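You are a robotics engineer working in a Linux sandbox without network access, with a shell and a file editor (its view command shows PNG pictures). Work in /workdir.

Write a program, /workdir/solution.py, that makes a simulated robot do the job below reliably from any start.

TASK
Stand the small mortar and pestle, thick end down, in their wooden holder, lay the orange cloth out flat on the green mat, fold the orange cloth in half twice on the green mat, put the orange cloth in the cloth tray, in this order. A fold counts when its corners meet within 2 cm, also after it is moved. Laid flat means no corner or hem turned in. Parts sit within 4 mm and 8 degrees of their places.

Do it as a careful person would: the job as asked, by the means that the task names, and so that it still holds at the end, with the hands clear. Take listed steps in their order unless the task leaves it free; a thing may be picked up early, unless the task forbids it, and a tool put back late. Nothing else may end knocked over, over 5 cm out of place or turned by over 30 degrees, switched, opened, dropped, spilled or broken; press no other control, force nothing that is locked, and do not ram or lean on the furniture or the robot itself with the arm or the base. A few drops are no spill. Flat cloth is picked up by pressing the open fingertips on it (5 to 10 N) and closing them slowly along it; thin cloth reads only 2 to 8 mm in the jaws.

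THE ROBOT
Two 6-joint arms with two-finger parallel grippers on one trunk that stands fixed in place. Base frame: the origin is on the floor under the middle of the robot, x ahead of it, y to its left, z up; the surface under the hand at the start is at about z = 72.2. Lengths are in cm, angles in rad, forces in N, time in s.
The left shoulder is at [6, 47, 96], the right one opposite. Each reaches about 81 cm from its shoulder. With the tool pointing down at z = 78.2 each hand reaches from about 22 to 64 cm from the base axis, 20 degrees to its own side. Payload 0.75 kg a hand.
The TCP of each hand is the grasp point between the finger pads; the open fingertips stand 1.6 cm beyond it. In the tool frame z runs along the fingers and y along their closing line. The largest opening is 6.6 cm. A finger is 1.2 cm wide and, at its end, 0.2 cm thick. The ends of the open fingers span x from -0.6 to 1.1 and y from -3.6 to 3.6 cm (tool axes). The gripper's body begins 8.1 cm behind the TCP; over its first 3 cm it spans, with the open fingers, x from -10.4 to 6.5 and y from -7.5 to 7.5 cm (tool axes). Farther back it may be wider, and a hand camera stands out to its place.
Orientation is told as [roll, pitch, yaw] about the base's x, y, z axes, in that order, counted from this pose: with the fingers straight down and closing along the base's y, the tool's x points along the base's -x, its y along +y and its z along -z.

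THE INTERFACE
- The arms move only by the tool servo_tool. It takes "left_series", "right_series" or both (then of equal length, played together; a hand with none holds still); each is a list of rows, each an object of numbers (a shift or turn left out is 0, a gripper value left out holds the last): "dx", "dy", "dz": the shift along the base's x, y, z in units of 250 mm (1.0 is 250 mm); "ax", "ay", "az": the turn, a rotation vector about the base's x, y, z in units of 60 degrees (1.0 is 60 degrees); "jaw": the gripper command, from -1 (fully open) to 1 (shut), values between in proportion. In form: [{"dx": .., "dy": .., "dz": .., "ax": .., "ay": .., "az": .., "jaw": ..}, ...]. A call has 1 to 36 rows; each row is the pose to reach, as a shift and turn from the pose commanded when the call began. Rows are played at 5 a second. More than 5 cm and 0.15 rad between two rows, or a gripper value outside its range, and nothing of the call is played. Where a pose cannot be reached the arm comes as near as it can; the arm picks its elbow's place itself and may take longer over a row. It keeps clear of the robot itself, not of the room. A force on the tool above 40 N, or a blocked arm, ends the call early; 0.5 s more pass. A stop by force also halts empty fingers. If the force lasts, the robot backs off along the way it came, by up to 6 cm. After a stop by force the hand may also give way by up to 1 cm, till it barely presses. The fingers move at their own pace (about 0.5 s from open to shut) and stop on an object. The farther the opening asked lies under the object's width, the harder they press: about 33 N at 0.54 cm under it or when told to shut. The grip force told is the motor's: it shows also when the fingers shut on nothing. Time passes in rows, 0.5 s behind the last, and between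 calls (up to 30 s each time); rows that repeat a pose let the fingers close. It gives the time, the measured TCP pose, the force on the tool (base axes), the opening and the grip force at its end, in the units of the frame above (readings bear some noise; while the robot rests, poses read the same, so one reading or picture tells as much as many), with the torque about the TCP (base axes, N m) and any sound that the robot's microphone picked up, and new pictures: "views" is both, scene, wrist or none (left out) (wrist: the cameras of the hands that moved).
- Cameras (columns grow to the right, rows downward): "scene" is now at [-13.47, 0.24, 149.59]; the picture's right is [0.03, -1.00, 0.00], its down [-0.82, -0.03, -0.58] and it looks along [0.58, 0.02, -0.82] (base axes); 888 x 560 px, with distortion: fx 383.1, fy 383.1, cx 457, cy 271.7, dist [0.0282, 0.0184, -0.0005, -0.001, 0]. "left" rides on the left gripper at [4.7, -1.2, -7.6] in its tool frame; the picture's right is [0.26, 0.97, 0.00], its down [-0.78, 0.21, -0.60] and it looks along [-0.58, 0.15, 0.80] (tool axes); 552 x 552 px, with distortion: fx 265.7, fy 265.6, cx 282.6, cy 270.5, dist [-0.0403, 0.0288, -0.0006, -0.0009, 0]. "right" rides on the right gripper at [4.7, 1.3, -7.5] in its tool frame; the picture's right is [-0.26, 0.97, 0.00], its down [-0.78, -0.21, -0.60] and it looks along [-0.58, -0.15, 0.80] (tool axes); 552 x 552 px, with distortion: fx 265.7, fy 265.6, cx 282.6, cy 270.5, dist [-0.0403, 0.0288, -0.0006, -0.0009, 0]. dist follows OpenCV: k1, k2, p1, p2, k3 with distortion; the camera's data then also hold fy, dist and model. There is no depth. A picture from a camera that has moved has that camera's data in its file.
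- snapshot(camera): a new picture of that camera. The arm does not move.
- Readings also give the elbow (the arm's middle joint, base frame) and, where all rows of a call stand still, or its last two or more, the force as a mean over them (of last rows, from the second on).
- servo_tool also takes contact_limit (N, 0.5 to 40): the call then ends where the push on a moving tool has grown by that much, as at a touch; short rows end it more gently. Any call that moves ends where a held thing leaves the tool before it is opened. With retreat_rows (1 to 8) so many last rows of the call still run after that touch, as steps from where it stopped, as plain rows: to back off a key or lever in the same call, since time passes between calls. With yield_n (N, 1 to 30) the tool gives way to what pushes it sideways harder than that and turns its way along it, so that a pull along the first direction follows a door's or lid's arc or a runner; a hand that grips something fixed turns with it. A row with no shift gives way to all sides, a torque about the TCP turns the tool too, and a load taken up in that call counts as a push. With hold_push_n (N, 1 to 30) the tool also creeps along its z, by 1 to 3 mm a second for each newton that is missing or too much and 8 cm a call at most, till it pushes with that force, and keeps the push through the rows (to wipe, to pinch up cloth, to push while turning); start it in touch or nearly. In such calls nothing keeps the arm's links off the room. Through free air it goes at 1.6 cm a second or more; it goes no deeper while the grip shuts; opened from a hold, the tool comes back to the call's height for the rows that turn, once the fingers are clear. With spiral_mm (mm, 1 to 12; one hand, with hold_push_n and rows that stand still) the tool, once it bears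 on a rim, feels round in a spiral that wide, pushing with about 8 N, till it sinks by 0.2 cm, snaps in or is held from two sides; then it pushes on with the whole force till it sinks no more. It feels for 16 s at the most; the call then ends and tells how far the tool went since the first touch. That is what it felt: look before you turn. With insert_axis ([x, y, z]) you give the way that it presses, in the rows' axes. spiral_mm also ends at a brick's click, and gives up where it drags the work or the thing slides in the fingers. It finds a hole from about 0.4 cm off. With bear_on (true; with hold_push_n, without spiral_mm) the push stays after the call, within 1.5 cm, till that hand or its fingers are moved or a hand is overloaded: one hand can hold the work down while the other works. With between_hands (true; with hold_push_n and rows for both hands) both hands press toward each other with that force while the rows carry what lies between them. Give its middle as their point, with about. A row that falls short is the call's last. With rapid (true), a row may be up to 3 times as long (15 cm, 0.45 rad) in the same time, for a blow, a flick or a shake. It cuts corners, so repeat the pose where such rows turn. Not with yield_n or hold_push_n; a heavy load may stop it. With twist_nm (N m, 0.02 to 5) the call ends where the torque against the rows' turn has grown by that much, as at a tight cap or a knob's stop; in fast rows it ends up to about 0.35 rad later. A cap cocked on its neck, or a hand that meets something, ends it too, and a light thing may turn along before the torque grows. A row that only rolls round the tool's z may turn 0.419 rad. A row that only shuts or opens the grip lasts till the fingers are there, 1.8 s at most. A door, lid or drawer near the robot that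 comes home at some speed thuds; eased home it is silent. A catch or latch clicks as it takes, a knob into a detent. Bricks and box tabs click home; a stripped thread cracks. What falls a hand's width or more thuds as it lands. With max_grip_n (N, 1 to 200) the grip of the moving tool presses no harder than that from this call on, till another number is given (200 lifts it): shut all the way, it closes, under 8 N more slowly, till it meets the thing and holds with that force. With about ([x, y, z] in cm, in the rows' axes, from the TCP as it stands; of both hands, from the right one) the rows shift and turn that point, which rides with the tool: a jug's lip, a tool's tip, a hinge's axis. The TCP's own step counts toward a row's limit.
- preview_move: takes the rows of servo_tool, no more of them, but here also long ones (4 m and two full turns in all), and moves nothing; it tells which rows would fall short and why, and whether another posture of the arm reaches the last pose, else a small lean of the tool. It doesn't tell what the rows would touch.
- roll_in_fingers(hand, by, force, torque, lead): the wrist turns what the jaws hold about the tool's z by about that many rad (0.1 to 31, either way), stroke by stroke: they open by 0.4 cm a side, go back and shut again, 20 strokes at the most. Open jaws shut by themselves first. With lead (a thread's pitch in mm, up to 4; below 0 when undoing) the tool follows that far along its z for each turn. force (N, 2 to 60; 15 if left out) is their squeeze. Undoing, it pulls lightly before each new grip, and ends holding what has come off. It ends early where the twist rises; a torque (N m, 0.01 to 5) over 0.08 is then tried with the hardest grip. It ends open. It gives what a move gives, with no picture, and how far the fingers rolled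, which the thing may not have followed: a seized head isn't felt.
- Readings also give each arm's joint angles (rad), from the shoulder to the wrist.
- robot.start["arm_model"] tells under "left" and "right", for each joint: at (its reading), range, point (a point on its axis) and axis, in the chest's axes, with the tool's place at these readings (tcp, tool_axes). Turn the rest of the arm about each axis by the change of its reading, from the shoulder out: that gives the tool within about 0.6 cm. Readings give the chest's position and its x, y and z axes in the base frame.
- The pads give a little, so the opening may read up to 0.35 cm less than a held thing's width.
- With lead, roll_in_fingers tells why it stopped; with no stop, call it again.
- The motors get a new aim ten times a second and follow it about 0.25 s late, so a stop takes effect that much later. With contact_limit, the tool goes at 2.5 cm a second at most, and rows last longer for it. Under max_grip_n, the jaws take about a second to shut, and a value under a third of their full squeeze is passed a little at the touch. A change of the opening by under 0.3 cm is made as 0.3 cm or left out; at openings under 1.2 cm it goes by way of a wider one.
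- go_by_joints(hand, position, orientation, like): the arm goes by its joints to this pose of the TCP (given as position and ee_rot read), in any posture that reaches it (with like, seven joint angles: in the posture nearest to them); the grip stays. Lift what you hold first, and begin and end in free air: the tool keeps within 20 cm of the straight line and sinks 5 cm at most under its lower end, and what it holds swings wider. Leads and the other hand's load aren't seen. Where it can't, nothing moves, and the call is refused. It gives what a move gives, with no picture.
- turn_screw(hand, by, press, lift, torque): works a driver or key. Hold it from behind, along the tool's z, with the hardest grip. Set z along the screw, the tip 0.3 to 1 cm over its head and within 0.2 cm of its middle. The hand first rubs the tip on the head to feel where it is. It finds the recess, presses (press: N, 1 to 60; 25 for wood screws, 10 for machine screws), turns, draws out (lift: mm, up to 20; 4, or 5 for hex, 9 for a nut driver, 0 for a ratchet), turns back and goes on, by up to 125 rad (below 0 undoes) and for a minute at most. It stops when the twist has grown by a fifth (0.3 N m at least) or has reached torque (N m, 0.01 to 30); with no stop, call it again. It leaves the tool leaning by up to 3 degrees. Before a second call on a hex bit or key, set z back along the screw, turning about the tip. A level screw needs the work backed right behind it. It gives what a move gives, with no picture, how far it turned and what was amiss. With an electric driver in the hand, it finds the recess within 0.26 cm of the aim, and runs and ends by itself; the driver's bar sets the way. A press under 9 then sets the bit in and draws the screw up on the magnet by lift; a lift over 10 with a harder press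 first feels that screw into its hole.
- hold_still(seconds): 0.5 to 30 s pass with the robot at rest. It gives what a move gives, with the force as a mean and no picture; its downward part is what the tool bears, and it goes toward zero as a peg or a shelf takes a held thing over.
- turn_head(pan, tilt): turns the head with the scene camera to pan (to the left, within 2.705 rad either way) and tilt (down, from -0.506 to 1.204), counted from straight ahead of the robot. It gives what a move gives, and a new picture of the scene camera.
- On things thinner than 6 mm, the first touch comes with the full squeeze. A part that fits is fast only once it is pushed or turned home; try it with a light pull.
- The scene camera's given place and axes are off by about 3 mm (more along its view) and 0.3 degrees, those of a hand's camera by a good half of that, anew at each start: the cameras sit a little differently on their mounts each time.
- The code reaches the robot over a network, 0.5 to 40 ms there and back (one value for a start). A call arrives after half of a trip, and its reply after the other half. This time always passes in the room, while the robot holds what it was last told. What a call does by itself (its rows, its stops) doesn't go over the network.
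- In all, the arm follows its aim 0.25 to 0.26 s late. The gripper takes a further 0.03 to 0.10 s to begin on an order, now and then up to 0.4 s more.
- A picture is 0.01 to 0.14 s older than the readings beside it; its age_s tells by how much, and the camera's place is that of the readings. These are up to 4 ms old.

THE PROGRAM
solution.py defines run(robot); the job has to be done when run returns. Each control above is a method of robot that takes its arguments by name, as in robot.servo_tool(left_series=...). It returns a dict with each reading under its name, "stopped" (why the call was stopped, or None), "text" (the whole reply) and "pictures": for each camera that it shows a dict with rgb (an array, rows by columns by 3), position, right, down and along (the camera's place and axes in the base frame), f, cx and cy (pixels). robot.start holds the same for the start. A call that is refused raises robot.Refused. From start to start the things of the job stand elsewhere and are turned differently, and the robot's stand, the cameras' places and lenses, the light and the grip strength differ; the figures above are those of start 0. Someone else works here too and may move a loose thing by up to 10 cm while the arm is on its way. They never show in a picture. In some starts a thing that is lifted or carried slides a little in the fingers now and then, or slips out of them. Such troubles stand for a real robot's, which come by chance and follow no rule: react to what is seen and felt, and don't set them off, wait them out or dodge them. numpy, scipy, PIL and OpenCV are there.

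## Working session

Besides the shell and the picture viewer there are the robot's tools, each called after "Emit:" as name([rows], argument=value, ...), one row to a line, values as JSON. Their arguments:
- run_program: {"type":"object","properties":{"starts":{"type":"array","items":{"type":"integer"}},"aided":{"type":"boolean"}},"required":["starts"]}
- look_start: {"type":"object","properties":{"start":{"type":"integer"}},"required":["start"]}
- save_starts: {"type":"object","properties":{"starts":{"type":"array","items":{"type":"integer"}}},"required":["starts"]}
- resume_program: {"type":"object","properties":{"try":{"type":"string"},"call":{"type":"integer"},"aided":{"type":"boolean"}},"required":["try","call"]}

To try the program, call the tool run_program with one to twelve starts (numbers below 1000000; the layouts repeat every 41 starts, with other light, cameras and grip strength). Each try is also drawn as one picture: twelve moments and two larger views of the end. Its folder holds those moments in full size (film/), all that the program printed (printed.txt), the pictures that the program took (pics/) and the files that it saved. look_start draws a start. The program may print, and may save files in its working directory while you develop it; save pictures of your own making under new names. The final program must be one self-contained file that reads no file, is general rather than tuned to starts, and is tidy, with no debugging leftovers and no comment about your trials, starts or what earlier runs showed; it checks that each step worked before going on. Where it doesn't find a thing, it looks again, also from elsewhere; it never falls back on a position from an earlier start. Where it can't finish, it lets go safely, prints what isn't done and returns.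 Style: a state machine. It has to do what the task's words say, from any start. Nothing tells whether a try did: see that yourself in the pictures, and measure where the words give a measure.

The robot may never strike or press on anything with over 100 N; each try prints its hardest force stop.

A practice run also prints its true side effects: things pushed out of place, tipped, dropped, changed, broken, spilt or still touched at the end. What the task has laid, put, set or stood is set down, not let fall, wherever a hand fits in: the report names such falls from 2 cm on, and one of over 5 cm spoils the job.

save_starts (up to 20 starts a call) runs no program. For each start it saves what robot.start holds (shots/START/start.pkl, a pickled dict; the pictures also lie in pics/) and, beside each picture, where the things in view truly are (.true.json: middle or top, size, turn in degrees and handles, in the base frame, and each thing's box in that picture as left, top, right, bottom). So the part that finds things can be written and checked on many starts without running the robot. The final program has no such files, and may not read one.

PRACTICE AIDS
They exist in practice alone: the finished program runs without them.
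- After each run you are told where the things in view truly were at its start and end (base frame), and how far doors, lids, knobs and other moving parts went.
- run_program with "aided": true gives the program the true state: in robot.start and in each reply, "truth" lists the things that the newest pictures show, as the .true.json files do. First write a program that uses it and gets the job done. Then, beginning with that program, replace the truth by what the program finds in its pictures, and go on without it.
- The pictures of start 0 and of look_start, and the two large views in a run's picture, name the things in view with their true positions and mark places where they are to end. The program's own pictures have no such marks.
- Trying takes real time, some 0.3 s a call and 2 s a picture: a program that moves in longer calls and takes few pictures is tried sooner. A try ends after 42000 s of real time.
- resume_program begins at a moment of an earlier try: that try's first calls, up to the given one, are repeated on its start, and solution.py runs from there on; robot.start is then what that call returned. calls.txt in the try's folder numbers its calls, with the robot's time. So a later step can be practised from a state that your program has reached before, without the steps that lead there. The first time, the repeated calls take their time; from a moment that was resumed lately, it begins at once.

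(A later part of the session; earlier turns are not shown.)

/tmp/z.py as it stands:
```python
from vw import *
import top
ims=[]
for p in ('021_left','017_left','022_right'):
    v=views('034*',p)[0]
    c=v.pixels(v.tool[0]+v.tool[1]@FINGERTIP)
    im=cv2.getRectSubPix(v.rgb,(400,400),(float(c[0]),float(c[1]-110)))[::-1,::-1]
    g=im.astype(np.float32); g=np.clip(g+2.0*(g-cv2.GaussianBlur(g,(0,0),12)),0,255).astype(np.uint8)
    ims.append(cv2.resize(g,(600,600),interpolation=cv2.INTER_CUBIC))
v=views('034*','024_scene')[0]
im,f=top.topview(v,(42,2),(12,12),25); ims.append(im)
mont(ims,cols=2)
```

```bash
cd /workdir; cat src/40_pieces.py; cat dev/z.py dev/harness.py dev/xcal.py dev/xcloth.py dev/xjob.py dev/build.sh
```

```text
# ---------------------------------------------------------------- seeing the holder, the tray and the stone pieces

CIRCLE = heading(np.linspace(0, 2 * np.pi, 120, endpoint=False))
TABLE_HALF = np.array([21.0, 52.0])
HOLDER_HALF = np.array([8.5, 4.0])
HOLDER_FLOOR = 72.4
TRAY_HALF = np.array([10.05, 10.3])
TRAY_FLOOR = 72.4
TRAY_RIM = 74.5


class Piece:
    """A turned stone piece: its radii by height, where it is held, and its seat in the holder."""

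    def __init__(self, name, profile, held_at, width, seat_offset, seat_radius, seat_top):
        self.name, self.held_at, self.width = name, held_at, width
        self.seat_offset, self.seat_radius, self.seat_top = seat_offset, seat_radius, seat_top
        self.heights, self.radii = np.array(profile).T
        self.height, self.radius = self.heights.max(), self.radii.max()

    def surface(self, axis, share=1.0, around=24):
        """Points on the piece with its foot at the origin."""
        side = unit(np.cross(axis, UP + (0.01, 0, 0)))
        ring = CIRCLE[::len(CIRCLE) // around] @ [side, np.cross(axis, side)]
        return (self.heights[:, None, None] * axis + share * self.radii[:, None, None] * ring).reshape(-1, 3)


MORTAR = Piece("mortar", [(0.1, 2.25), (1.3, 2.3), (1.9, 2.65), (3.3, 2.8)], 3.1, 5.5, 4.1, 2.47, 73.83)
PESTLE = Piece("pestle", [(0.1, 0.75), (0.6, 0.97), (2.2, 1.0), (3.6, 0.8), (5.2, 0.65), (6.6, 0.72), (7, 0.52)],
               5.8, 1.4, -4.8, 1.07, 75.17)
BOWL_RADIUS = 2.28


def outline_scores(view, grid, outline, feature, weights):
    """How well an outline fits a feature of the picture's brightness, with its middle at each point of a level grid."""
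    step = grid[0, 1, 0] - grid[0, 0, 0]
    margin = int(np.abs(outline).max() / step) + 2
    wider = np.pad(grid, ((margin, margin), (margin, margin), (0, 0)), "reflect", reflect_type="odd")
    plan = feature(cv2.GaussianBlur(sample(np.log(sum(channels(view, 0.6))), view.pixels(wider)), (0, 0), 0.8))
    kernel = np.zeros((2 * margin + 1,) * 2 + plan.shape[2:], np.float32)
    columns, rows = np.round(outline / step).astype(int).T + margin
    np.add.at(kernel, (rows, columns), weights / len(outline))
    return cv2.matchTemplate(plan, kernel, cv2.TM_CCORR)


def slopes(level):
    slope = np.stack(np.gradient(level)[::-1], -1)
    return slope / np.hypot(norm(slope), 0.025)[..., None]


def bright_lines(level):
    return np.tanh(cv2.morphologyEx(level, cv2.MORPH_TOPHAT, disk(2)) / 0.06)


def hollow_scores(view, grid, radius):
    return outline_scores(view, grid, radius * CIRCLE, slopes, CIRCLE)


def best_of(grid, scores):
    best = np.unravel_index(scores.argmax(), scores.shape)
    return scores[best], grid[best][:2]


def find_hollow(view, near, reach, radius, z):
    """Score and middle of a round hollow near a place."""
    grid = grid_round(near, (reach, reach), 0.04, z)
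    return best_of(grid, hollow_scores(view, grid, radius))


def find_holder(view, bench):
    """Middle and yaw of the holder, from its two seats."""
    grid = grid_round(bench.mat[:2] - (0, 28), (22, 26), 0.125, 0.0)
    red, green, _ = channels(view, 2.0)
    sockets, rings = (hollow_scores(view, grid + piece.seat_top * UP, piece.seat_radius)
                      * (sample(red / green, view.pixels(grid + piece.seat_top * UP)) > 1.12) for piece in (PESTLE, MORTAR))
    socket_score, socket = best_of(grid, sockets)
    spaced = np.abs(norm(grid[..., :2] - socket) - MORTAR.seat_offset + PESTLE.seat_offset) < 0.4
    ring_score, ring = best_of(grid, rings * spaced)
    if min(socket_score, ring_score) < 0.35:
        return None
    return socket - PESTLE.seat_offset * unit(ring - socket), bearing(ring - socket)


def find_tray(view, bench):
    """Middle and yaw of the tray, from its bright rim."""
    grid = grid_round(bench.mat[:2] - (0, 30), (15, 15), 0.25, TRAY_RIM)
    rim = CIRCLE / np.abs(CIRCLE).max(1)[:, None] * TRAY_HALF
    fits = [(*best_of(grid, outline_scores(view, grid, turned(rim, yaw), bright_lines, 1.0)), yaw)
            for yaw in np.linspace(-0.54, 0.54, 37)]
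    score, middle, yaw = max(fits, key=lambda fit: fit[0])
    return (middle, yaw) if score > 0.33 else None


def clear_of_fingers(view):
    """The part of a hand's picture that its open fingers leave free."""
    free = np.ones(view.rgb.shape[:2], np.uint8)
    place, axes = view.tool
    for side in (1, -1):
        outline = view.pixels(place + FINGER_OUTLINE * (1, side, 1) @ axes.T)
        outline[[0, 3]] += 2000 * unit(outline[[0, 3]] - outline[[1, 2]])
        cv2.fillConvexPoly(free, outline.astype(np.int32), 0)
    return cv2.erode(free, disk(8))


def stone_map(view, bench):
    """Two values for each pixel of a hand's picture: whether it shows cream stone, and how much it tells."""
    red, green, _ = channels(view, 1.0)
    tint = np.log(red / green)
    table = grid_round(bench.mat, TABLE_HALF, 1.0, TABLE_Z)
    bare = view.pixels(table[~bench.covers("mat", table, 1)])
    bare = bare[(np.abs(sample(green, bare) - 175) < 70) & (np.abs(sample(tint, bare)) < 0.15)]
    if len(bare) > 30:
        tint -= np.median(sample(tint, bare))
    rows, columns = np.mgrid[2:len(red):4, 2:red.shape[1]:4]
    on_mat = bench.covers("mat", view.on_plane(np.stack([columns, rows], -1), MAT_Z), -1.2).reshape(rows.shape)
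    on_mat = cv2.resize(on_mat.astype(np.uint8), red.shape[::-1]) > 0
    cream = tint / np.interp(green, (100, 160, 250), (0.1, 0.07, 0.025))
    stone = np.where(on_mat, np.interp(tint, (-0.22, -0.05), (0, 1)), np.interp(cream, (0.3, 0.7), (0, 1)))
    stone *= np.interp(tint, (0.17, 0.27), (1, 0))
    telling = np.interp(np.maximum(red, green), (40, 60), (0, 1)) * clear_of_fingers(view)
    stone = cv2.morphologyEx((stone * telling).astype(np.float32), cv2.MORPH_OPEN, disk(2))
    return np.dstack([stone, telling]).astype(np.float32)


def silhouette(view, points):
    return cv2.convexHull(np.clip(view.pixels(points), -2000, 2000).astype(np.float32))[:, 0]


def stone_score(sights, piece, foot, axis):
    """How much more stone the pictures show just inside a piece's outline than just outside it."""
    points, sums = foot + piece.surface(axis), 0
    for view, stone in sights:
        outline = resampled(silhouette(view, points), count=48)
        out = left_of(unit(np.roll(outline, 1, 0) - np.roll(outline, -1, 0))) * view.focal[0] / norm(foot - view.place)
        offsets = np.array([-0.6, -0.35, -0.15, 0.15, 0.35, 0.6])
        sums = sums + sample(stone, outline + offsets[:, None, None] * out).reshape(2, -1, 2).mean(1)
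    inside, outside = sums[:, 0] / np.maximum(sums[:, 1], 0.5 + 0.2 * len(sights))
    return inside - outside


def fit_piece(sights, piece, foot, axis):
    """Score, foot and axis of the piece, shifted on its level and turned till it fits the pictures best."""
    def placed(values):
        new_axis = np.r_[turned(axis[:2], values[2] / 3), axis[2]] if len(values) > 2 else axis
        return foot + np.r_[values[:2], 0] + (axis - new_axis) * piece.height / 2, new_axis

    count = 2 if axis[2] > 0.9 else 3
    simplex = np.vstack([np.zeros(count), 0.4 * np.eye(count)])
    fit = minimize(lambda values: -stone_score(sights, piece, *placed(values)), simplex[0], method="Nelder-Mead",
                   options={"initial_simplex": simplex, "xatol": 0.02, "fatol": 0.002, "maxfev": 40 * count})
    return -fit.fun, *placed(fit.x)


def seek_piece(sights, bench, piece, middle, half, axes=(UP,)):
    """Score, foot and axis of the best fit within a part of the table."""
    grid, guesses = grid_round(middle, half, 0.5, 0.0), []
    grid[..., 2] = bench.floor(grid)
    for axis in axes:
        feet = grid + (1 - abs(axis[2])) * piece.radius * UP
        points = feet[:, :, None] + piece.surface(axis, 0.7, 4)
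        sums = sum(sample(stone, view.pixels(points)).mean(2) for view, stone in sights)
        scores = cv2.GaussianBlur(sums[..., 0] / (sums[..., 1] + 0.2 * len(sights)), (0, 0), 0.6)
        peaks = (scores >= cv2.dilate(scores, disk(3))) & (scores > 0.25)
        guesses += [(score, foot, axis) for score, foot in zip(scores[peaks], feet[peaks])]
    guesses.sort(key=lambda guess: -guess[0])
    fits = [fit_piece(sights, piece, foot, axis) for _, foot, axis in guesses[:5 + len(axes)]]
    return max(fits, key=lambda fit: fit[0], default=(0.0, None, None))


from vw import *
import time
ims=[]
for d in sorted(glob.glob('/workdir/runs/051_*')):
    r=d.split('/')[-1]; job,_=ck(r,28); b=job.bench
    vs=views(r,'0[34]?_left'); T={t['name']:t for v in vs+views(r,'029*')+views(r,'0[34]?_right') for t in v.truth if 'centre' in t or t['name']=='green mat'}
    off=b.mat[:2]-T['green mat']['top'][:2]
    S=[(v,stone_map(v,b)) for v in vs]; out=[]
    ims+=[np.hstack([vs[0].rgb,(S[0][1][...,[0,0,1]]*(255,255,120)).astype(np.uint8)])[:380]]
    for p in (MORTAR,PESTLE):
        tr=np.array(T['small cream '+p.name]['centre'][:2])+off
        for sub in (S[:1],S):
            t=time.time(); s,f,a=seek_piece(sub,b,p,b.mat,TABLE_HALF); out.append(f"{s:.2f}/{norm(f[:2]-tr) if s else 9:.2f}")
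    print(r,out,round(time.time()-t,1))
    for n,fn in(('wooden mortar holder',find_holder),('cloth tray',find_tray)):
        t=time.time(); print('   ',[(lambda x:None if x is None else np.r_[x[0]-off-T[n]['centre'][:2],x[1]].round(2).tolist())(fn(v,b)) for v in views(r,'029*')+views(r,'0[34]?_right')],round(time.time()-t,1))
mont(ims,cols=2,size=(828,285))

# ---- development harness
import pickle as _pk, time as _tm, os as _os, glob as _gl, builtins as _bi, traceback as _tb
np.set_printoptions(precision=2, suppress=True, linewidth=200)
class Spy:
    def __init__(s, robot):
        s._r=robot; s.start=robot.start; s.Refused=robot.Refused; s.n=0; s.last=robot.start; s.truth=robot.start.get('truth')
        s.f=open('log.txt','w'); s.t0=_tm.time(); _os.makedirs('v',exist_ok=True); s.rig=None
    def say(s,*a):
        _bi.print(f"[{s.n} t={s.last.get('time_s',0):.0f} r={_tm.time()-s.t0:.0f}]",*a,file=s.f,flush=True)
    def __getattr__(s,name):
        def call(**kw):
            s.n+=1
            rep=getattr(s._r,name)(**kw); s.last={**s.last,'truth':None,**rep}
            if rep.get('truth'): s.truth=rep['truth']
            if rep.get('stopped'): s.say('STOPPED',rep['stopped'])
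            for l in rep['text'].split('\n'):
                if not l.startswith(('taken','stopped in','stops so','time_s','left_','right_','chest','head','left joints','right joints')) and l.strip(): s.say('TEXT',l[:200])
            with open('trace.txt','a') as f:
                _bi.print(s.n,name,rep.get('time_s'),*[f"| {h[0]} {rep.get(h+'_position')} F{rep.get(h+'_contact_force')} w{rep.get(h+'_grip_width')}" for h in HANDS if h+'_series' in kw],kw.get('camera',''),file=f)
            return rep
        return call
    def thing(s,name):
        return next((t for t in (s.truth or []) if name in t['name']),None)
SPY=None
def say(*a):
    if SPY: SPY.say(*a)
_look=Rig.look
def _spy_look(self,camera):
    v=_look(self,camera)
    d=dict(v.__dict__); d['rgb']=cv2.imencode('.png',v.rgb[...,::-1],[cv2.IMWRITE_PNG_COMPRESSION,1])[1]
    d['truth']=SPY.last.get('truth'); d['hands']={h:(a.measured(),a.width) for h,a in self.arms.items()}
    _pk.dump(d,open(f'v/{SPY.n:03d}_{camera}.pkl','wb'))
    return v
Rig.look=_spy_look
class _P(_pk.Pickler):
    def persistent_id(s,o):
        if isinstance(o,Spy): return 'SPY'
        if isinstance(o,type) and globals().get(o.__name__) is o and o.__module__==Rig.__module__: return o.__name__
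class _U(_pk.Unpickler):
    def persistent_load(s,k): return globals()[k]
def _key(rep): return '%s_%s_%s'%(*[ '%.0f'%sum(x*w for x,w in zip(rep[h+'_position'],(1,1,1))) for h in HANDS], '%.3f'%rep['head pan, tilt'][0])
def checkpoint(obj,tag):
    _os.makedirs('ck',exist_ok=True)
    _P(open(f'ck/{SPY.n:03d}.pkl','wb')).dump(obj); say('checkpoint',tag)
def restore(path):
    return _U(open(path,'rb')).load()
def run(robot):
    global SPY
    SPY=Spy(robot)
    try: main(SPY)
    except Exception:
        say(_tb.format_exc()); _bi.print(_tb.format_exc()[-600:])
    say('end')
def park_pose(hand): return parked(hand)
def calibrate(robot):
    rig=Rig(robot)
    robot.turn_head(pan=0.05, tilt=0.85)
    rig.move({h:park_pose(h) for h in HANDS})
    mat=find_mat(rig.look('scene')); say('mat',mat)
    cal=Calibration(rig,mat)
    near=[(30,24,99,-0.7,0.0),(44,26,88,-1.9,0.0),(28,24,87,-0.6,0.25)]
    over=[(28,2,100,0.1,0.0),(40,6,98,-1.7,0.0),(30,0,88,-0.2,0.3)]
    for first in HANDS:
        for a,b in zip(over,near):
            goals={}
            for h,(x,y,z,yaw,lean) in ((first,a),(OTHER[first],b)):
                xy=(x,mat[1]/2+(y+(6 if h!=first else 0))*SIDE[h]); goals[h]=rig.arms[h].within_reach(pose(xy,z,yaw*SIDE[h],lean*rig.arms[h].outward(xy)))
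            rig.move(goals); rig.wait(0.5)
            say([(h,cal.add(h,rig.look(h)),(rig.arms[h].measured()-goals[h]).round(2)) for h in HANDS])
    t=_tm.process_time(); say('fit',cal.fit(),cal.mat,_tm.process_time()-t)
    for h in HANDS: say(h,np.degrees(rig.arms[h].faults[:6]),rig.arms[h].faults[6:])
    rig.move({h:park_pose(h) for h in HANDS})
    return rig,cal
def ctruth(robot):
    t=robot.thing('orange cloth'); return (t['own_corners'],t.get('lies_open'),t.get('top_z')) if t else None
def make_bench(mat):
    b=Bench(mat)
    b.boxes['tray']=(mat[:2]+(3.5,-32.5),0,(10.3,10.5),74.5)
    b.boxes['holder']=(mat[:2]+(-13.5,-31.5),0,(4,8.5),80)
    return b
START=int(_os.getcwd().split('start')[-1].split('_')[0])
RUN=int(_os.path.basename(_os.getcwd())[:3])
import functools as _ft
def _short(x):
    if isinstance(x,np.ndarray): return x.round(2).ravel().tolist() if x.size<13 else f'<{len(x)}>'
    if isinstance(x,(list,tuple)): return [_short(y) for y in x]
    if isinstance(x,dict): return {k:_short(y) for k,y in x.items()}
    if isinstance(x,(float,np.floating)): return round(float(x),2)
    if isinstance(x,Pinch): return ('P',x.hand[0],_short(x.spot),_short(x.out),_short(x.lean))
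    if isinstance(x,(Rig,Bench,View,Job)): return ''
    return getattr(x,'__name__',x)
def _watch(name,after=None):
    f=globals()[name]
    def g(*a,**k):
        r=f(*a,**k); say(' ',name,*[_short(x) for x in a if not isinstance(x,dict)],'->',_short(r),after(a) if after else ''); return r
    globals()[name]=g
_ws=lambda a:[x.width for x in a[0].arms.values()]
_watch('tip_near'); _watch('slip_out',lambda a:(_short([x.measured() for x in a[0].arms.values()]),ctruth(SPY)[0])); _watch('left_behind'); _watch('twirl'); _watch('slide'); _watch('take_hems',lambda a:(_ws(a),ctruth(SPY)[0],[_short((x.measured()-x.goal)[:3]) for x in a[0].arms.values()])); _watch('carry',lambda a:(_ws(a),ctruth(SPY)[0]))
_see=Job.see_cloth
def _see2(self,*a,**k):
    o=_see(self,*a,**k); m=''
    try: c=rectangle_of(o); m=_short([side_lengths(c),depth_inside(o,c)])
    except Exception: pass
    say('LOOK',round(area_of(o)),m,ctruth(SPY)); return o
Job.see_cloth=_see2
def drive(job,state,limit=99,until=()):
    for k in range(limit):
        if state is None: return
        checkpoint((job,state.__name__),state.__name__)
        if state.__name__ in until: return
        try: state=state()
        except Trouble as e:
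            say('TROUBLE',e); job.rig.look('scene')
            job.rig.grip(dict.fromkeys(HANDS,4)); state=job.judge_cloth
#!/bin/bash
# build.sh [experiment files...]: development solution.py
cd /workdir; cat src/*.py dev/harness.py "$@" > solution.py; cat src/*.py > dev/sol.py; python3 -m py_compile solution.py; date
```

```bash
cd /workdir; cat src/50_cloth.py src/60_handle.py
```

```text
# ---------------------------------------------------------------- seeing the cloth

CLOTH_SIDE = 30.0


def warmth(view):
    """How orange each pixel is: below zero on the mat, about zero on grey, and -1 where it is as dark as a finger."""
    red, green, blue = channels(view)
    warm = np.log(red * red / (green * blue)).astype(np.float32)
    vivid = red[(warm > 0.9) & (red > 110)]
    level = np.median(vivid) if len(vivid) > 200 else 180.0
    return np.where((warm < 0) | (red > level * np.interp(warm, (0.5, 1.5), (0.7, 0.4))), np.maximum(warm, -0.9), -1)


def cloth_outline(view, bench, around=None, z=MAT_Z + 0.2):
    """Outline of the largest orange patch on the table, or round one place, as if it lay at the given height."""
    middle, half, step = (bench.mat[:2] + (1, 7), (26, 53), 0.2) if around is None else (around, (8, 8), 0.1)
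    grid = grid_round(middle, half, step, z)
    mask = sample(warmth(view), view.pixels(grid)) > np.where(bench.covers("mat", grid, -1.5), 0.15, 0.52)
    mask &= ~bench.covers("holder", grid, 1.5)
    found = outlines(cv2.morphologyEx(mask.astype(np.uint8), cv2.MORPH_CLOSE, disk(2)), 10 / step ** 2)
    if not found:
        return None
    return resampled(gaussian_filter1d(found[0] * step + grid[0, 0, :2], 1, axis=0, mode="wrap"))


def area_of(outline):
    return cv2.contourArea(outline.astype(np.float32))


def inner_angles(outline, reach=4.0):
    steps = int(reach / OUTLINE_STEP)
    return (bearing(np.roll(outline, steps, 0) - outline) - bearing(np.roll(outline, -steps, 0) - outline)) % (2 * np.pi)


def tips_of(outline):
    """Indices of the outline's pointed places."""
    angles = gaussian_filter1d(inner_angles(outline, 3.0), 1, mode="wrap")
    sharpest = np.min([np.roll(angles, k) for k in range(-8, 9)], 0)
    return np.nonzero((angles <= sharpest) & (angles < 2.6))[0]


def straight_sides(outline):
    """Straight stretches between tips: their ends, the angles there, and how far they bulge."""
    angles, tips = inner_angles(outline), tips_of(outline)
    for first in tips:
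        for second in tips:
            ends = outline[[first, second]]
            between = np.roll(outline, -first, 0)[:(second - first) % len(outline) + 1]
            bulge = np.abs((between - ends[0]) @ left_of(unit(ends[1] - ends[0]))).max()
            if norm(ends[1] - ends[0]) > 15 and bulge < 2.5:
                yield ends, angles[[first, second]], bulge


def rectangle_of(outline):
    """Near right, far right, far left and near left corner of the four lines that an outline follows."""
    angle = wrap(np.radians(cv2.minAreaRect(outline.astype(np.float32))[2]), np.pi / 2)
    lines = []
    for normal in turned(MAT_NORMALS, angle):
        out, along = outline @ normal, outline @ left_of(normal)
        central = np.abs(2 * along - along.max() - along.min()) < 0.8 * np.ptp(along)
        lines.append(fit_line(outline[central & (out > out.max() - 0.3 * np.ptp(out))]))
    return np.array([crossing(lines[i - 1], lines[i]) for i in range(4)])


def side_lengths(corners):
    return norm(np.roll(corners, -1, 0) - corners)


def forward_of(corners):
    return unit(corners[1] + corners[2] - corners[0] - corners[3])


def depth_inside(outline, points):
    contour = outline.astype(np.float32)
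    return np.array([cv2.pointPolygonTest(contour, point, True) for point in np.asarray(points, float).tolist()])


def tip_near(view, bench, xy):
    """The cloth's tip near a place, seen from close by."""
    outline = cloth_outline(view, bench, xy)
    tips = [] if outline is None else [i for i in tips_of(outline) if norm(outline[i] - xy) < 4]
    if not tips:
        raise Trouble("the cloth is not where it was")
    angles = inner_angles(outline)
    best = min(tips, key=lambda i: norm(outline[i] - xy) + 2 * angles[i])
    sides = [fit_line(np.roll(outline, -best, 0)[way * np.arange(4, 15)]) for way in (1, -1)]
    sharp = crossing(*sides)
    return sharp if norm(sharp - outline[best]) < 1.0 else outline[best]


# ---------------------------------------------------------------- handling the cloth

LAYER = 0.2
PINCH_FORCE = 5.0
SLIDE_FORCE = 3.0
EMPTY_WIDTH = 0.1
NEAR_HEM_X = 27.2


class Pinch:
    """A hold on a hem by a tip: one fingertip stands on the table while the other draws a bite of cloth up it."""

    GAP = 0.8
    DRAWN_TO = 1.5

    def __init__(self, hand, tip, along, out, layers, bite, inset):
        self.hand, self.tip, self.along, self.out = hand, tip, along, out
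        self.layers, self.bite = layers, bite
        self.hem = tip + along * inset
        self.opening = bite + self.GAP
        self.lean, self.facing = 0.0, 1

    @property
    def spot(self):
        """Where the fingers meet."""
        return self.hem + self.out * (self.GAP - self.DRAWN_TO)

    def posed(self, xy, z, tilt, angle=0.0):
        """The hand's pose with the hem turned by an angle and the fingers tilted toward the way out."""
        along, out = turned(self.along, angle), turned(self.out, angle)
        usual = -0.8 * SIDE[self.hand]
        return pose(xy, z, usual + wrap(bearing(self.facing * along) - usual), self.lean * along + tilt * out)

    def closing(self, opening):
        """The pose in which one fingertip is on the table and the other on the pressed cloth."""
        tilt = (0.05 + 0.1 * self.layers) / max(opening, self.DRAWN_TO)
        middle = self.spot + self.out * min(opening / 2, self.DRAWN_TO - opening / 2)
        return self.posed(middle, MAT_Z + LAYER + 0.4 * self.lean, -tilt)

    def fits(self, rig, bench):
        """Leans the hand along the hem till it reaches and has room; tells whether that worked."""
        for self.lean in np.arange(self.lean, 0.8, 0.04):
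            poses = [raised(self.closing(opening), -0.3) for opening in (self.opening, 0.0)]
            if all(bench.has_room(each, self.opening) and rig.arms[self.hand].can_take(each) for each in poses):
                return True
        return False


def inset_at(angle, bite, inset=1.4):
    """How far from a tip of this angle the inner fingertip is still on the cloth."""
    return inset + bite / np.tan(np.clip(angle, 0.7, np.pi / 2))


def side_pinches(rig, bench, ends, layers, bite, insets):
    """Pinches at both ends of a side that runs counter-clockwise round the cloth, or None if they don't fit."""
    way = unit(ends[1] - ends[0])
    hands = HANDS if way[1] < 0 else HANDS[::-1]
    pair = [Pinch(hand, tip, along, -left_of(way), layers, bite, inset)
            for hand, tip, along, inset in zip(hands, ends, (way, -way), insets)]
    for facing, lean in ((1, 0.05), (1, 0.2), (-1, 0.05), (-1, 0.2), (-1, 0.26), (-1, 0.32), (-1, 0.38)):
        for pinch in pair:
            pinch.facing, pinch.lean = facing, lean
        if abs(way[1]) > 0.6 and all(pinch.fits(rig, bench) for pinch in pair) \
                and hands_apart([pinch.closing(0.0) for pinch in pair]):
            return pair
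    return None


def aim_at_tips(rig, bench, pinches):
    """Looks at the tips from close by and moves the pinches to where the tips really are."""
    hovers = {pinch.hand: backed_off(pinch.closing(pinch.opening), 7) for pinch in pinches}
    travel(rig, {hand: [raised(hover, 5), hover] for hand, hover in hovers.items()},
           openings=dict.fromkeys(hovers, FULL_OPENING))
    for pinch in pinches:
        view = rig.look(pinch.hand)
        tip = tip_near(view, bench, pinch.tip)
        hem = pinch.hem + tip - pinch.tip
        edge = cloth_outline(view, bench, hem) - hem
        edge = edge[(np.abs(edge @ pinch.along) < 0.7) & (np.abs(edge @ pinch.out) < 1.5)] @ pinch.out
        pinch.tip, pinch.hem = tip, hem + pinch.out * (edge.max() if len(edge) else 0)


def take_hems(rig, pinches):
    """Presses the open fingertips down and closes them, with the inner fingertip standing still."""
    opening = pinches[0].opening
    starts = {pinch.hand: pinch.closing(opening) for pinch in pinches}
    travel(rig, {hand: raised(start, 3.5) for hand, start in starts.items()}, openings=dict.fromkeys(starts, opening))
    rig.move({hand: raised(start, 0.1) for hand, start in starts.items()}, speed=6, touching=True)
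    openings = np.r_[[opening] * 3, np.linspace(opening, 0, int(opening / 0.4) + 1), 0, 0]
    tracks = {}
    for pinch in pinches:
        aims = rig.arms[pinch.hand].commands([pinch.closing(each) for each in np.r_[openings[1:], 0]], pressing=True)
        tracks[pinch.hand] = [(*aim, each) for aim, each in zip(aims, openings)]
    if rig.play(tracks, hold_push_n=PINCH_FORCE):
        rig.grip(dict.fromkeys(starts, 0.0))
    for pinch in pinches:
        rig.arms[pinch.hand].goal = pinch.closing(0.0)


def carry(rig, paths, speed=14.0):
    """Moves hands that hold the cloth, and makes sure that they still do."""
    paths = reachable(rig, paths)
    for _ in range(3):
        stopped = rig.move(paths, speed=speed)
        if any(rig.arms[hand].width < EMPTY_WIDTH for hand in paths):
            raise Trouble("the cloth is not in the fingers")
        if not stopped:
            return
        hand = next(iter(paths))
        nearest = np.argmin(norm(np.array(paths[hand])[:, :3] - rig.arms[hand].goal[:3]))
        paths = {hand: path[nearest:] for hand, path in paths.items()}
    raise Trouble(stopped)


def left_behind(view, pinch, hand_pose):
    """Whether cloth still lies where a lifted hem has been."""
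    steps = np.mgrid[1.5:4:0.2, -2:2:0.2].reshape(2, -1).T
    places = hand_pose[:2] + steps @ [pinch.out, pinch.along]
    seen = sample(warmth(view), view.pixels(np.column_stack([places, [MAT_Z] * len(places)])))
    return np.sum(seen > 0.3) > 0.4 * np.sum(seen > -0.99) + 10


def drop_hems(rig, hands, way, bite):
    """Opens the fingers just above the table and strokes the upright hems over, so that they fall flat."""
    starts = {hand: rig.arms[hand].goal for hand in hands}
    rig.move(reachable(rig, {hand: shifted(start, 0.5 * way) for hand, start in starts.items()}),
             openings=dict.fromkeys(hands, 1.6))
    rig.move(reachable(rig, {hand: shifted(start, (bite + 1.6) * way, 0.1 * way) for hand, start in starts.items()}),
             speed=6)


def slip_out(rig, hands, way, length):
    """Lifts the upper of the tilted fingers off the cloth and draws the lower one out from under it."""
    opening, opened = 4.0, {}
    for hand in hands:
        across = tool_axes(rig.arms[hand].goal)[:, 1]
        opened[hand] = rig.arms[hand].goal - np.r_[across, 0, 0, 0] * np.sign(across[:2] @ way) * opening / 2
    rig.move(reachable(rig, opened), openings=dict.fromkeys(hands, opening), least_time=0.8)
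    rig.move(reachable(rig, {hand: shifted(each, length * way) for hand, each in opened.items()}), speed=5)


def laying_curve(run, drop):
    """Ways gone and heights left along which a hanging cloth comes down stretched."""
    shares = np.linspace(0, 1, 9)
    return zip(run * shares, drop * (1 - shares ** 1.25) ** 0.8)


def slide(rig, bench, outline, middle, goal, angle):
    """Slides the cloth under two fingertips so that its middle comes to the goal, turned by an angle."""
    low, high = outline.min(0), outline.max(0)
    spots = np.mgrid[low[0]:high[0]:0.7, low[1]:high[1]:0.7].reshape(2, -1).T
    spots = spots[depth_inside(outline, spots) > 2.6] - middle
    furthest = bench.mat[0] + MAT_HALF[0] + 1 - norm(outline - middle).max()
    detour = min(0.0, furthest - (middle[0] + goal[0]) / 2) * min(1.0, abs(angle)) * AHEAD
    shares = np.linspace(0, 1, 7)
    middles = middle + np.outer(shares, goal - middle) + np.outer(np.sin(np.pi * shares), detour)

    def path_of(hand, lean):
        arm = rig.arms[hand]
        for spot in spots[np.argsort(-SIDE[hand] * spots @ heading(np.pi / 2 - angle / 2) + 0.1 * norm(spots))]:
            places = np.array([at + turned(spot, share * angle) for at, share in zip(middles, shares)])
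            if norm(places - arm.shoulder[:2]).max() < 67 and places[:, 0].min() > DECK_X + 5:
                path = [arm.within_reach(pose(xy, MAT_Z + 2 * LAYER, yaw, lean * arm.outward(xy)))
                        for xy, yaw in zip(places, (shares - 0.5) * angle - 0.8 * SIDE[hand])]
                if all(bench.has_room(each, 0.0) for each in path):
                    return path
        return None

    for lean in (0.3, 0.55, 0.8):
        paths = {hand: path_of(hand, lean) for hand in HANDS}
        if all(paths.values()) and all(map(hands_apart, zip(*paths.values()))):
            break
    else:
        raise Trouble("the hands cannot slide the cloth from where it lies")
    shut = dict.fromkeys(HANDS, 0.0)
    travel(rig, {hand: [backed_off(path[0], 10), raised(path[0], 2)] for hand, path in paths.items()}, openings=shut)
    rig.move({hand: path[0] for hand, path in paths.items()}, speed=6, touching=True)
    rig.grip(shut, steps=2, hold_push_n=SLIDE_FORCE)
    rig.move(paths, speed=8, touching=True, hold_push_n=SLIDE_FORCE)
    withdraw(rig)


def twirl(rig, middle, goal, angle):
    """Slides the folded cloth to the goal under the right hand's open fingertips, and turns it there."""
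    arm = rig.arms["right"]
    yaw, z = bearing(arm.outward(middle)), MAT_Z + 3 * LAYER
    path = reachable(rig, {"right": [pose(middle, z, yaw), pose(goal, z, yaw + 0.2 * angle), pose(goal, z, yaw + angle)]})
    start, spread = path["right"][0], {"right": FULL_OPENING}
    travel(rig, {"right": [backed_off(start, 10), raised(start, 3)]}, openings=spread)
    rig.move({"right": start}, speed=6, touching=True)
    rig.grip(spread, steps=2, hold_push_n=SLIDE_FORCE)
    rig.move(path, speed=8, touching=True, hold_push_n=SLIDE_FORCE)
```

```bash
cd /workdir; cat src/80_job.py; cat dev/vw.py dev/xrub.py dev/e19.py dev/e20.py; cat shots/0/pics/000_scene.true.json | head -c 2500
```

```text
# ---------------------------------------------------------------- the job

class Job:
    """The state machine: each state is a method that returns the next state."""

    def __init__(self, robot):
        self.rig = Rig(robot)
        self.bench = None
        self.outline = None
        self.last_held = []

    def see_cloth(self, z=MAT_Z + LAYER):
        withdraw(self.rig)
        self.outline = cloth_outline(self.rig.look("scene"), self.bench, z=z)
        if self.outline is None:
            raise Trouble("the cloth is not in sight")
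        return self.outline

    def lane(self):
        """The y on which the cloth is laid and folded: on the mat, and near the robot's middle."""
        return np.clip(0.0, self.bench.mat[1] - 4, self.bench.mat[1] + 4)

    def judge_cloth(self):
        outline = self.see_cloth()
        if area_of(outline) > 0.9 * CLOTH_SIDE ** 2:
            corners = rectangle_of(outline)
            if side_lengths(corners).min() > CLOTH_SIDE - 1 and depth_inside(outline, corners).min() > -1.2:
                return self.fold_once
        return self.spread if self.last_held and area_of(outline) > 0.36 * CLOTH_SIDE ** 2 else self.draw_out

    def draw_out(self):
        """Hangs the cloth from one tip and draws it out across the mat."""
        rig, bench, outline = self.rig, self.bench, self.outline
        angles = inner_angles(outline)
        behind = np.mean(self.last_held, 0) if self.last_held else outline.mean(0)
        choices = []
        for i in tips_of(outline):
            for way in (1, -1):
                along = unit(outline[(i + 16 * way) % len(outline)] - outline[i])
                pinch = Pinch("left", outline[i], along, -way * left_of(along), 2, 2.0, inset_at(angles[i], 2.0))
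                if pinch.fits(rig, bench):
                    choices.append((4 * angles[i] - norm(outline[i] - behind) + 3 * pinch.lean + along[1], pinch))
        if not choices:
            raise Trouble("no tip of the cloth is within reach")
        pinch = min(choices, key=lambda choice: choice[0])[1]
        aim_at_tips(rig, bench, [pinch])
        take_hems(rig, [pinch])
        start = np.array([41.0, max(bench.mat[1] - 17, -14.0)])
        above = (pinch.spot + start) / 2
        carry(rig, {"left": [raised(pinch.closing(0.0), 4), pose(0.6 * pinch.spot + 0.4 * above, 95, -0.6)]})
        carry(rig, {"left": [pose(above, 113, -0.3), pose(start, 113, 0.0)]}, speed=18)
        carry(rig, {"left": [pose(start + (0, gone), MAT_Z + 1.2 + left, 0.0) for gone, left in laying_curve(46, 38)]})
        self.last_held = [rig.arms["left"].goal[:2]]
        drop_hems(rig, ["left"], left_of(AHEAD), pinch.bite)
        return self.judge_cloth

    def spread(self):
        """Hangs the cloth from both ends of the side that looks most like a hem, and lays it on the mat."""
        rig, bench = self.rig, self.bench

        def doubt(side):
            ends, angles, bulge = side
            extra = norm(ends[1] - ends[0]) - CLOTH_SIDE
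            same = len(self.last_held) == 2 and all(norm(ends - held).min() < 6 for held in self.last_held)
            return max(-0.1 * extra, 0.15 * extra) + 0.8 * np.abs(angles - 1.6).sum() + 0.4 * bulge + 2 * same

        side = min(straight_sides(self.outline), key=doubt, default=None)
        if side is None or doubt(side) > 3.5:
            return self.draw_out
        ends, angles, _ = side
        out = -left_of(unit(ends[1] - ends[0]))
        pinches = side_pinches(rig, bench, ends, 1.5, 1.8, inset_at(angles, 1.8))
        if pinches is None:
            middle = self.outline.mean(0)
            facing, hem_x = (np.pi, NEAR_HEM_X + 1.5) if out[0] < 0.35 else (0.0, 52.0)
            angle = wrap(facing - bearing(out))
            slide(rig, bench, self.outline, middle, (hem_x, self.lane() + 3) - turned(ends.mean(0) - middle, angle), angle)
            self.last_held = self.last_held[:1]
            return self.judge_cloth
        aim_at_tips(rig, bench, pinches)
        take_hems(rig, pinches)
        angle = wrap(-bearing(out), np.pi)
        middle = (pinches[0].spot + pinches[1].spot) / 2

        def through(stations):
            return {pinch.hand: [pinch.posed(xy + turned(pinch.spot - middle, share * angle), z,
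                                             lean * np.sign(out[0]), share * angle) for xy, z, lean, share in stations]
                    for pinch in pinches}

        centre = np.array([34.0, self.lane()])
        start = np.array([max(21.0, bench.mat[0] - MAT_HALF[0] + 1), self.lane()])
        run = NEAR_HEM_X + CLOTH_SIDE - pinches[0].bite - start[0] + np.clip(bench.mat[0] - 38, 0, 1)
        carry(rig, through([(middle - out, MAT_Z + 4, 0, 0), ((middle + centre) / 2, 92, 0, 0.5)]))
        carry(rig, through([(centre, 106, 0, 1), (start, 104, 0, 1)]))
        carry(rig, through([(start + (gone, 0), MAT_Z + 1.1 + left, 0.3 * gone / run, 1)
                            for gone, left in laying_curve(run, 28)]))
        self.last_held = [rig.arms[hand].goal[:2] for hand in HANDS]
        drop_hems(rig, HANDS, AHEAD, pinches[0].bite)
        return self.judge_cloth

    def line_up(self):
        """Slides the flat or once folded cloth till its long sides run ahead from the near hem's place."""
        for _ in range(4):
            corners = rectangle_of(self.outline)
            lengths, angle = side_lengths(corners), -bearing(forward_of(corners))
            if lengths[0] < 0.8 * lengths[1]:
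                angle -= np.copysign(np.pi / 2, angle)
            goal = np.array([NEAR_HEM_X + 0.7 + lengths.max() / 2, self.lane()])
            off = corners.mean(0) - goal
            if abs(angle) < 0.08 and corners[:, 0].min() > NEAR_HEM_X and off[0] < 1.2 and abs(off[1]) < 2:
                return corners
            slide(self.rig, self.bench, self.outline, corners.mean(0), goal, angle)
            self.see_cloth()
        raise Trouble("the cloth does not slide into place")

    def fold(self, layers, bite, inset):
        """Takes the near hem over to the far one."""
        rig, bench = self.rig, self.bench
        corners = self.line_up()
        ahead = forward_of(corners)
        pinches = side_pinches(rig, bench, corners[[3, 0]], layers, bite, [inset] * 2)
        if pinches is None:
            raise Trouble("the near hem is out of reach")
        aim_at_tips(rig, bench, pinches)
        take_hems(rig, pinches)
        run, top = CLOTH_SIDE - 2 * bite, MAT_Z + layers * LAYER
        origins = [pinch.spot - 9.5 * ahead for pinch in pinches]

        def through(stations):
            return {pinch.hand: [pinch.posed(origin + ahead * gone, top + height, tilt) for gone, height, tilt in stations]
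                    for pinch, origin in zip(pinches, origins)}

        carry(rig, through([(9.5, 2.0, -0.05), (8.5, 5.0, 0.0), (4.0, 9.0, 0.0), (5.0, 9.8, 0.0)]), speed=8)
        if layers > 1 and left_behind(rig.look("left"), pinches[0], rig.arms["left"].goal):
            raise Trouble("a layer of the cloth stayed behind")
        carry(rig, through([(2.5 + 0.33 * run, 11.5, 0.0), (2.5 + 0.48 * run, 12.3, 0.0), (2.5 + 0.7 * run, 10.2, 0.0)]), speed=12)
        targets = np.array([tip_near(rig.look(pinch.hand), bench, corner - (6.2 + bite) * ahead)
                            for pinch, corner in zip(pinches, corners[[2, 1]])])
        aside = (targets - [pinch.tip for pinch in pinches]) @ left_of(ahead)
        aside = aside[0] if layers > 1 else aside.mean()
        origins = [pinch.hem + left_of(ahead) * aside + ahead * ((target + pinch.tip - 2 * pinch.hem) @ ahead - bite)
                   for pinch, target in zip(pinches, targets)]
        carry(rig, through([(-2.2, 4.2, 0.35), (-0.3, 0.7, 0.5)]), speed=10)
        rig.settle(HANDS, 0.25)
        for pinch in pinches:
            rig.look(pinch.hand)
        slip_out(rig, HANDS, ahead, bite + 0.8)
        for pinch in pinches:
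            rig.look(pinch.hand)

    def fold_once(self):
        self.fold(1, 1.8, 1.4)
        self.see_cloth()
        return self.fold_again

    def fold_again(self):
        self.fold(2, 2.6, 2.2)
        self.see_cloth()
        return self.put_in_tray

    def put_in_tray(self):
        """Turns the packet's fold toward the tray and draws the packet over the rim by it."""
        rig, bench = self.rig, self.bench
        tray, _, half, rim = bench.boxes["tray"]
        corners = rectangle_of(self.outline)
        twirl(rig, corners.mean(0), np.array([min(tray[0], 41.0), min(-1.0, tray[1] + half[1] + 14)]),
              np.pi / 2 - bearing(forward_of(corners)))
        corners = rectangle_of(self.see_cloth())
        along = forward_of(corners)
        out = -left_of(along)
        pinch = Pinch("right", corners[0], along, out, 4, 2.6, side_lengths(corners)[0] / 2)
        if not pinch.fits(rig, bench):
            raise Trouble("the folded cloth is out of reach")
        aim_at_tips(rig, bench, [pinch])
        take_hems(rig, [pinch])
        angle = -bearing(along)
        carry(rig, {"right": [pinch.posed(pinch.spot, MAT_Z + 3, -0.5),
                              pinch.posed(tray + (0, half[1] + 5), rim + 3.5, -0.7, angle)]}, speed=8)
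        rig.look("right")
        carry(rig, {"right": [pinch.posed(tray + (0, -3), rim + 2.5, -0.7, angle)]}, speed=8)
        rig.look("right")
        carry(rig, {"right": [pinch.posed(tray + (0, -6), rim + 1, -0.65, angle),
                              pinch.posed(tray + (0, -6), rim - 1, -0.55, angle)]}, speed=6)
        rig.look("right")
        rig.move({"right": pinch.posed(tray + (0, -6.3), rim - 0.8, -0.55, angle)}, openings={"right": 2.2})
        travel(rig, {"right": pinch.posed(tray + (0, -10), rim + 2.5, -0.6, angle)}, speed=6)
        self.see_cloth()
        return None


import sys,pickle,glob,os
sys.path.insert(0,'/workdir/dev')
from sol import *
import sol
from mont import mont
np.set_printoptions(precision=2, suppress=True, linewidth=200)
def load(f):
    d=pickle.load(open(f,'rb')); v=View.__new__(View); v.__dict__.update(d)
    v.rgb=np.ascontiguousarray(cv2.imdecode(d['rgb'],1)[...,::-1]); v.name=f.split('runs/')[-1].replace('/v/',' ').replace('.pkl','').replace('start','s'); return v
def views(run,pat='*'): return [load(f) for f in sorted(glob.glob(f'/workdir/runs/{run}/v/{pat}.pkl'))]
def thing(v,name): return next((t for t in (v.truth or []) if name in t['name']),None)
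def pt(u): return tuple(int(round(float(a))) for a in np.clip(u,-5000,5000))
def shown(v,im=None,mark=True):
    im=v.rgb.copy() if im is None else im
    t=thing(v,'orange cloth')
    if t and mark:
        for i,u in enumerate(v.pixels(t['own_corners'])): cv2.circle(im,pt(u),2 if v.tool is None else 4,[(255,0,0),(0,0,255),(255,255,255),(255,0,255)][i],1)
    if v.tool is None:
        c=v.pixels([40,0,84]); r=v.focal[0]*0.42
        im=cv2.getRectSubPix(im,(int(2*r),int(2*r)),tuple(map(float,c))); im=cv2.resize(im,(552,552),interpolation=cv2.INTER_CUBIC)
    cv2.putText(im,v.name,(4,540),0,0.7,(255,255,0),2); return im
class _U(pickle.Unpickler):
    def persistent_load(s,k): return None if k=='SPY' else getattr(sol,k)
def ck(run,n): return _U(open(glob.glob(f'/workdir/runs/{run}/ck/{n:03d}.pkl')[0],'rb')).load()
if __name__=='__main__':
    cols,size=int(sys.argv[1]),int(sys.argv[2])
    vs=[v for a in sys.argv[3:] for v in views(*a.split(':'))]
    mont([shown(v) for v in vs],cols=cols,size=(size,size))
def parked_job(robot,path='/workdir/runs/019_start16/ck/009.pkl'):
    job,_=restore(path)
    for a in job.rig.arms.values():
        a.read(robot.start); a.opening=min(a.width,FULL_OPENING); a.anchor(a.joints_for(a.goal,a.joints))
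    return job
def rel(tag,way=None):
    c=np.array(ctruth(SPY)[0]); d=c[:,:2]-c[3,:2]
    if way is not None: d=d@np.array([way,left_of(way)]).T
    say('REL',tag,d[:3].round(1).tolist(),'max',round(norm(c[:,None]-c).max(),1),'at',c[3],ctruth(SPY)[1:],[SPY.last[h+'_grip_width'] for h in HANDS])
def rub_pose(rig,hand,planted,way,opening,z,tilt=0.0,lean=0.05,facing=1):
    along=left_of(way); usual=-0.8*SIDE[hand]
    yaw=usual+wrap(bearing(along)-usual,np.pi)
    if along@rig.arms[hand].outward(planted)<0: along=-along
    return pose(planted+way*opening/2,z,yaw,lean*along+tilt*way)
def rub(rig,hand,planted,way,a,b,z,force=5.0,drop=0.0,lean=0.05,approach=True,step=0.4):
    f=lambda o:rub_pose(rig,hand,planted,way,o,z,drop/max(o,1.5),lean)
    if approach:
        travel(rig,{hand:[raised(f(a),8),raised(f(a),3)]},openings={hand:a})
        rig.move({hand:raised(f(a),0.1)},speed=6,touching=True)
    os_=np.r_[[a]*3,np.linspace(a,b,int(abs(a-b)/step)+1),b,b]
    aims=rig.arms[hand].commands([f(o) for o in np.r_[os_[1:],b]],pressing=True)
    if rig.play({hand:[(*aim,o) for aim,o in zip(aims,os_)]},hold_push_n=force): rig.grip({hand:b})
    rig.arms[hand].goal=f(b)
    return f(b)
def rub2(rig,hand,mid,way,a,b,z,force,approach=True,lean=0.0):
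    p=rub_pose(rig,hand,mid,way,0,z,0,lean)
    if approach:
        travel(rig,{hand:[raised(p,8),raised(p,3)]},openings={hand:a})
        rig.move({hand:raised(p,0.1)},speed=6,touching=True)
    os_=np.r_[[a]*3,np.linspace(a,b,int(abs(a-b)/0.5)+1),b,b]
    if rig.play({hand:[(*rig.arms[hand].aim,o) for o in os_]},hold_push_n=force): rig.grip({hand:b})
    return p
def main(robot):
    job=parked_job(robot); rig,bench=job.rig,job.bench
    c=rectangle_of(job.see_cloth()); ahead=forward_of(c); lft=left_of(ahead); rel('start',ahead)
    tray,_,half,rim=bench.boxes['tray']; R='right'
    kind,frm,bite,op,lean={46:('x',7.7,1.0,4.5,0),47:('x',7.7,1.0,6.5,0),48:('w',7.7,6.0,6.6,0.6),49:('x',7.7,1.0,5.5,0)}[RUN]
    at=lambda xy,z,l=1:pose(xy,z,p[3],p[4:]-lft*lean*l)
    if kind=='w': p=rub(rig,R,c[0]+frm*ahead+bite*lft,-lft,op,0,MAT_Z+0.4,force=8,drop=-0.15); end=tray+(frm-7.7,bite-8.7)
    else: p=rub2(rig,R,c[0]+frm*ahead+bite*lft,ahead,op,0,MAT_Z+0.4,6); end=tray+(frm-7.7,bite-7.5)
    rig.look(R); rel('pinched',ahead)
    carry(rig,{R:[at(p[:2]-lft,MAT_Z+2.5),at(np.array([end[0],tray[1]+half[1]+3]),rim+2.0)]},speed=8); rig.look('scene'); rel('lifted',ahead)
    carry(rig,{R:[at(end+(0,2),rim+1.5),at(end,rim+0.5),at(end,73.3,0.3)]},speed=8)
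    rel('laid',ahead)
    if kind=='w': p=rub(rig,R,end,-lft,0.3,bite,73.0,force=3,approach=False)
    else: p=rub2(rig,R,end,ahead,0.3,op,73,3,False)
    travel(rig,{R:backed_off(p,7)}); rig.look(R); rel('released',ahead)
def main(robot):
    rig,cal=calibrate(robot); bench=Bench(cal.mat); m=cal.mat
    job=Job(robot); job.rig,job.bench=rig,bench; checkpoint((job,'cal'),'cal')
    rig.look('scene')
    for x,y,z in ((28,40,92),(36,27,90),(46,38,90),(33,48,88)):
        travel(rig,{h:pose((x,m[1]+y*SIDE[h]),z,-0.26*SIDE[h]) for h in HANDS})
        rig.look('left'); rig.look('right')
{"time_s": 0.0, "things": [{"name": "small cream mortar", "centre": [32.1, 36.3, 73.7], "size": [5.6, 5.6, 3.4], "yaw": 0.0, "tilt": 0, "foot_top_z": [72.0, 75.4], "box": [292, 285, 319, 311]}, {"name": "small cream pestle", "centre": [24.6, 53.8, 75.5], "size": [2.0, 2.0, 7.0], "yaw": 50.0, "tilt": 0, "foot_top_z": [72.0, 79.0], "box": [201, 312, 225, 333]}, {"name": "orange cloth", "centre": [47.8, 42.5, 74.2], "corners": [[49.3, 56.4, 72.1], [43.7, 35.2, 75.7], [47.3, 33.1, 76.9], [54.5, 52.3, 73.3]], "top_z": 79.6, "own_corners": [[53.9, 39.0, 72.4], [45.2, 35.8, 72.1], [47.1, 39.7, 79.6], [51.4, 54.2, 72.1]], "lies_open": 0.23, "box": [245, 223, 331, 264]}, {"name": "green mat", "top": [41.5, 8.0, 72.2], "size": [42.0, 40.0], "yaw": -90.0}, {"name": "cloth tray", "top": [45.0, -24.5, 72.4], "size": [20.2, 19.7], "yaw": -90.0}, {"name": "wooden mortar holder", "centre": [28.0, -23.5, 73.7], "size": [17.0, 8.0, 3.4], "yaw": -90.0, "tilt": 0, "foot_top_z": [72.0, 75.4], "box": [527, 306, 609, 341]}, {"name": "cloth tray", "centre": [45.0, -24.5, 73.2], "size": [21.0, 20.5, 2.5], "yaw": -90.0, "tilt": 0, "foot_top_z": [72.0, 74.5], "box": [518, 226, 614, 298]}]}
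```

View /workdir/start0/pics/000_scene.png

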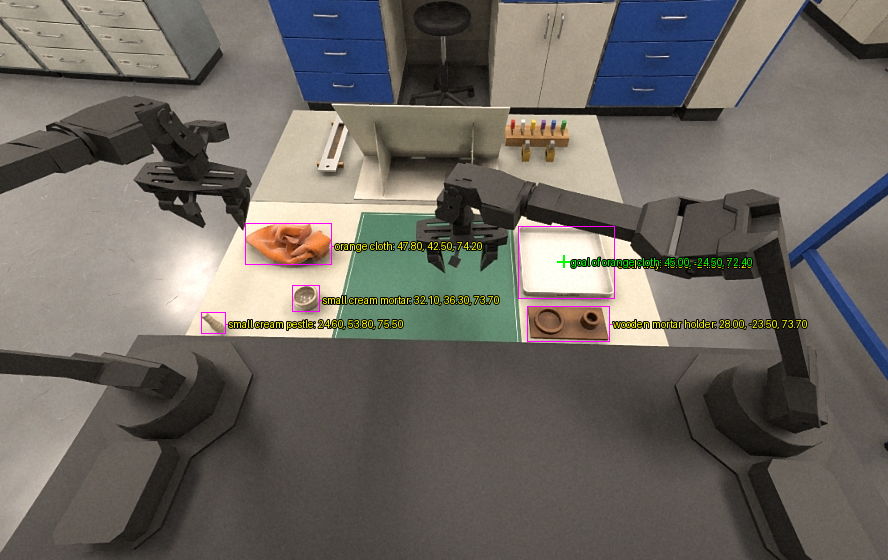

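```bash
cd /workdir; cat src/*.py > dev/sol.py; cd dev; python3 z.py; cat mont.py
```

```text
051_start10 ['0.85/0.10', '0.78/0.11', '0.73/0.18', '0.79/0.20'] 0.2
    [[0.18, -0.2, 1.58], [0.12, 0.05, 1.57], None, None, None] 0.4
    [[-12.5, 2.5, 0.0], None, [-7.0, 0.0, 0.0], [0.25, 0.0, 0.0], [0.5, 0.0, 0.0]] 1.0
051_start12 ['0.72/0.06', '0.56/0.06', '0.46/29.73', '0.32/0.82'] 0.2
    [[0.38, 0.05, 1.54], [0.12, -0.08, 1.57], None, None, [18.33, 1.82, -0.69]] 0.4
    [[-3.0, 2.75, 0.0], [-9.75, 0.0, -0.06], [-1.25, 0.0, 0.0], [0.25, 0.0, 0.0], None] 1.0
051_start18 ['0.78/0.33', '0.79/0.35', '0.80/0.35', '0.81/0.40'] 0.2
    [[0.0, -0.2, 1.57], [-0.14, 0.17, 1.6], None, None, None] 0.4
    [[-12.75, 2.5, 0.0], None, [-2.25, 0.0, 0.0], [0.0, 0.0, 0.0], None] 1.1
051_start2 ['0.90/0.21', '0.86/0.19', '0.67/0.35', '0.65/0.33'] 0.3
    [[0.64, 0.3, 1.54], [0.38, -0.2, 1.57], None, None, None] 0.5
    [[-3.0, 3.25, 0.0], [-10.5, 0.0, -0.03], [-1.5, 0.0, 0.0], [0.5, -0.25, 0.0], None] 1.1
051_start5 ['0.88/0.21', '0.80/0.16', '0.39/6.58', '0.50/0.38'] 0.2
    [[0.19, -0.2, 1.56], [0.31, -0.2, 1.58], None, None, None] 0.4
    [[-3.25, 2.75, 0.0], [-11.0, 0.25, -0.03], [-1.5, 0.0, 0.0], [0.5, -0.25, 0.0], None] 1.0
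051_start9 ['0.58/0.24', '0.81/0.27', '0.69/0.26', '0.53/0.26'] 0.2
    [[0.0, -0.08, 1.57], [0.0, 0.05, 1.57], [0.18, 0.05, 1.58], None, None] 0.4
    [[-12.5, 2.5, 0.0], None, [-7.75, 0.0, 0.0], [0.25, 0.0, 0.0], [0.25, 0.0, 0.0]] 1.0
import sys
from PIL import Image, ImageDraw
def mont(files, out='/tmp/m.png', cols=3, size=None, crop=None):
    ims=[]
    for f in files:
        im=Image.open(f).convert('RGB') if isinstance(f,str) else Image.fromarray(f)
        if crop and im.size[0]>600: im=im.crop(crop)
        if size:
            s=min(size[0]/im.size[0], size[1]/im.size[1]); im=im.resize((int(im.size[0]*s),int(im.size[1]*s)),Image.LANCZOS)
        if isinstance(f,str): ImageDraw.Draw(im).text((3,3),f.replace('runs/','').replace('/pics','')[-34:],fill=(255,255,0))
        ims.append(im)
    w=max(i.size[0] for i in ims); h=max(i.size[1] for i in ims)
    cols=min(cols,len(ims))
    W=Image.new('RGB',(w*cols,h*((len(ims)+cols-1)//cols)))
    for k,im in enumerate(ims): W.paste(im,((k%cols)*w,(k//cols)*h))
    W.save(out)
if __name__=='__main__':
    a=sys.argv[1:]
    mont(a[3:],cols=int(a[0]),size=(int(a[1]),int(a[2])))
```

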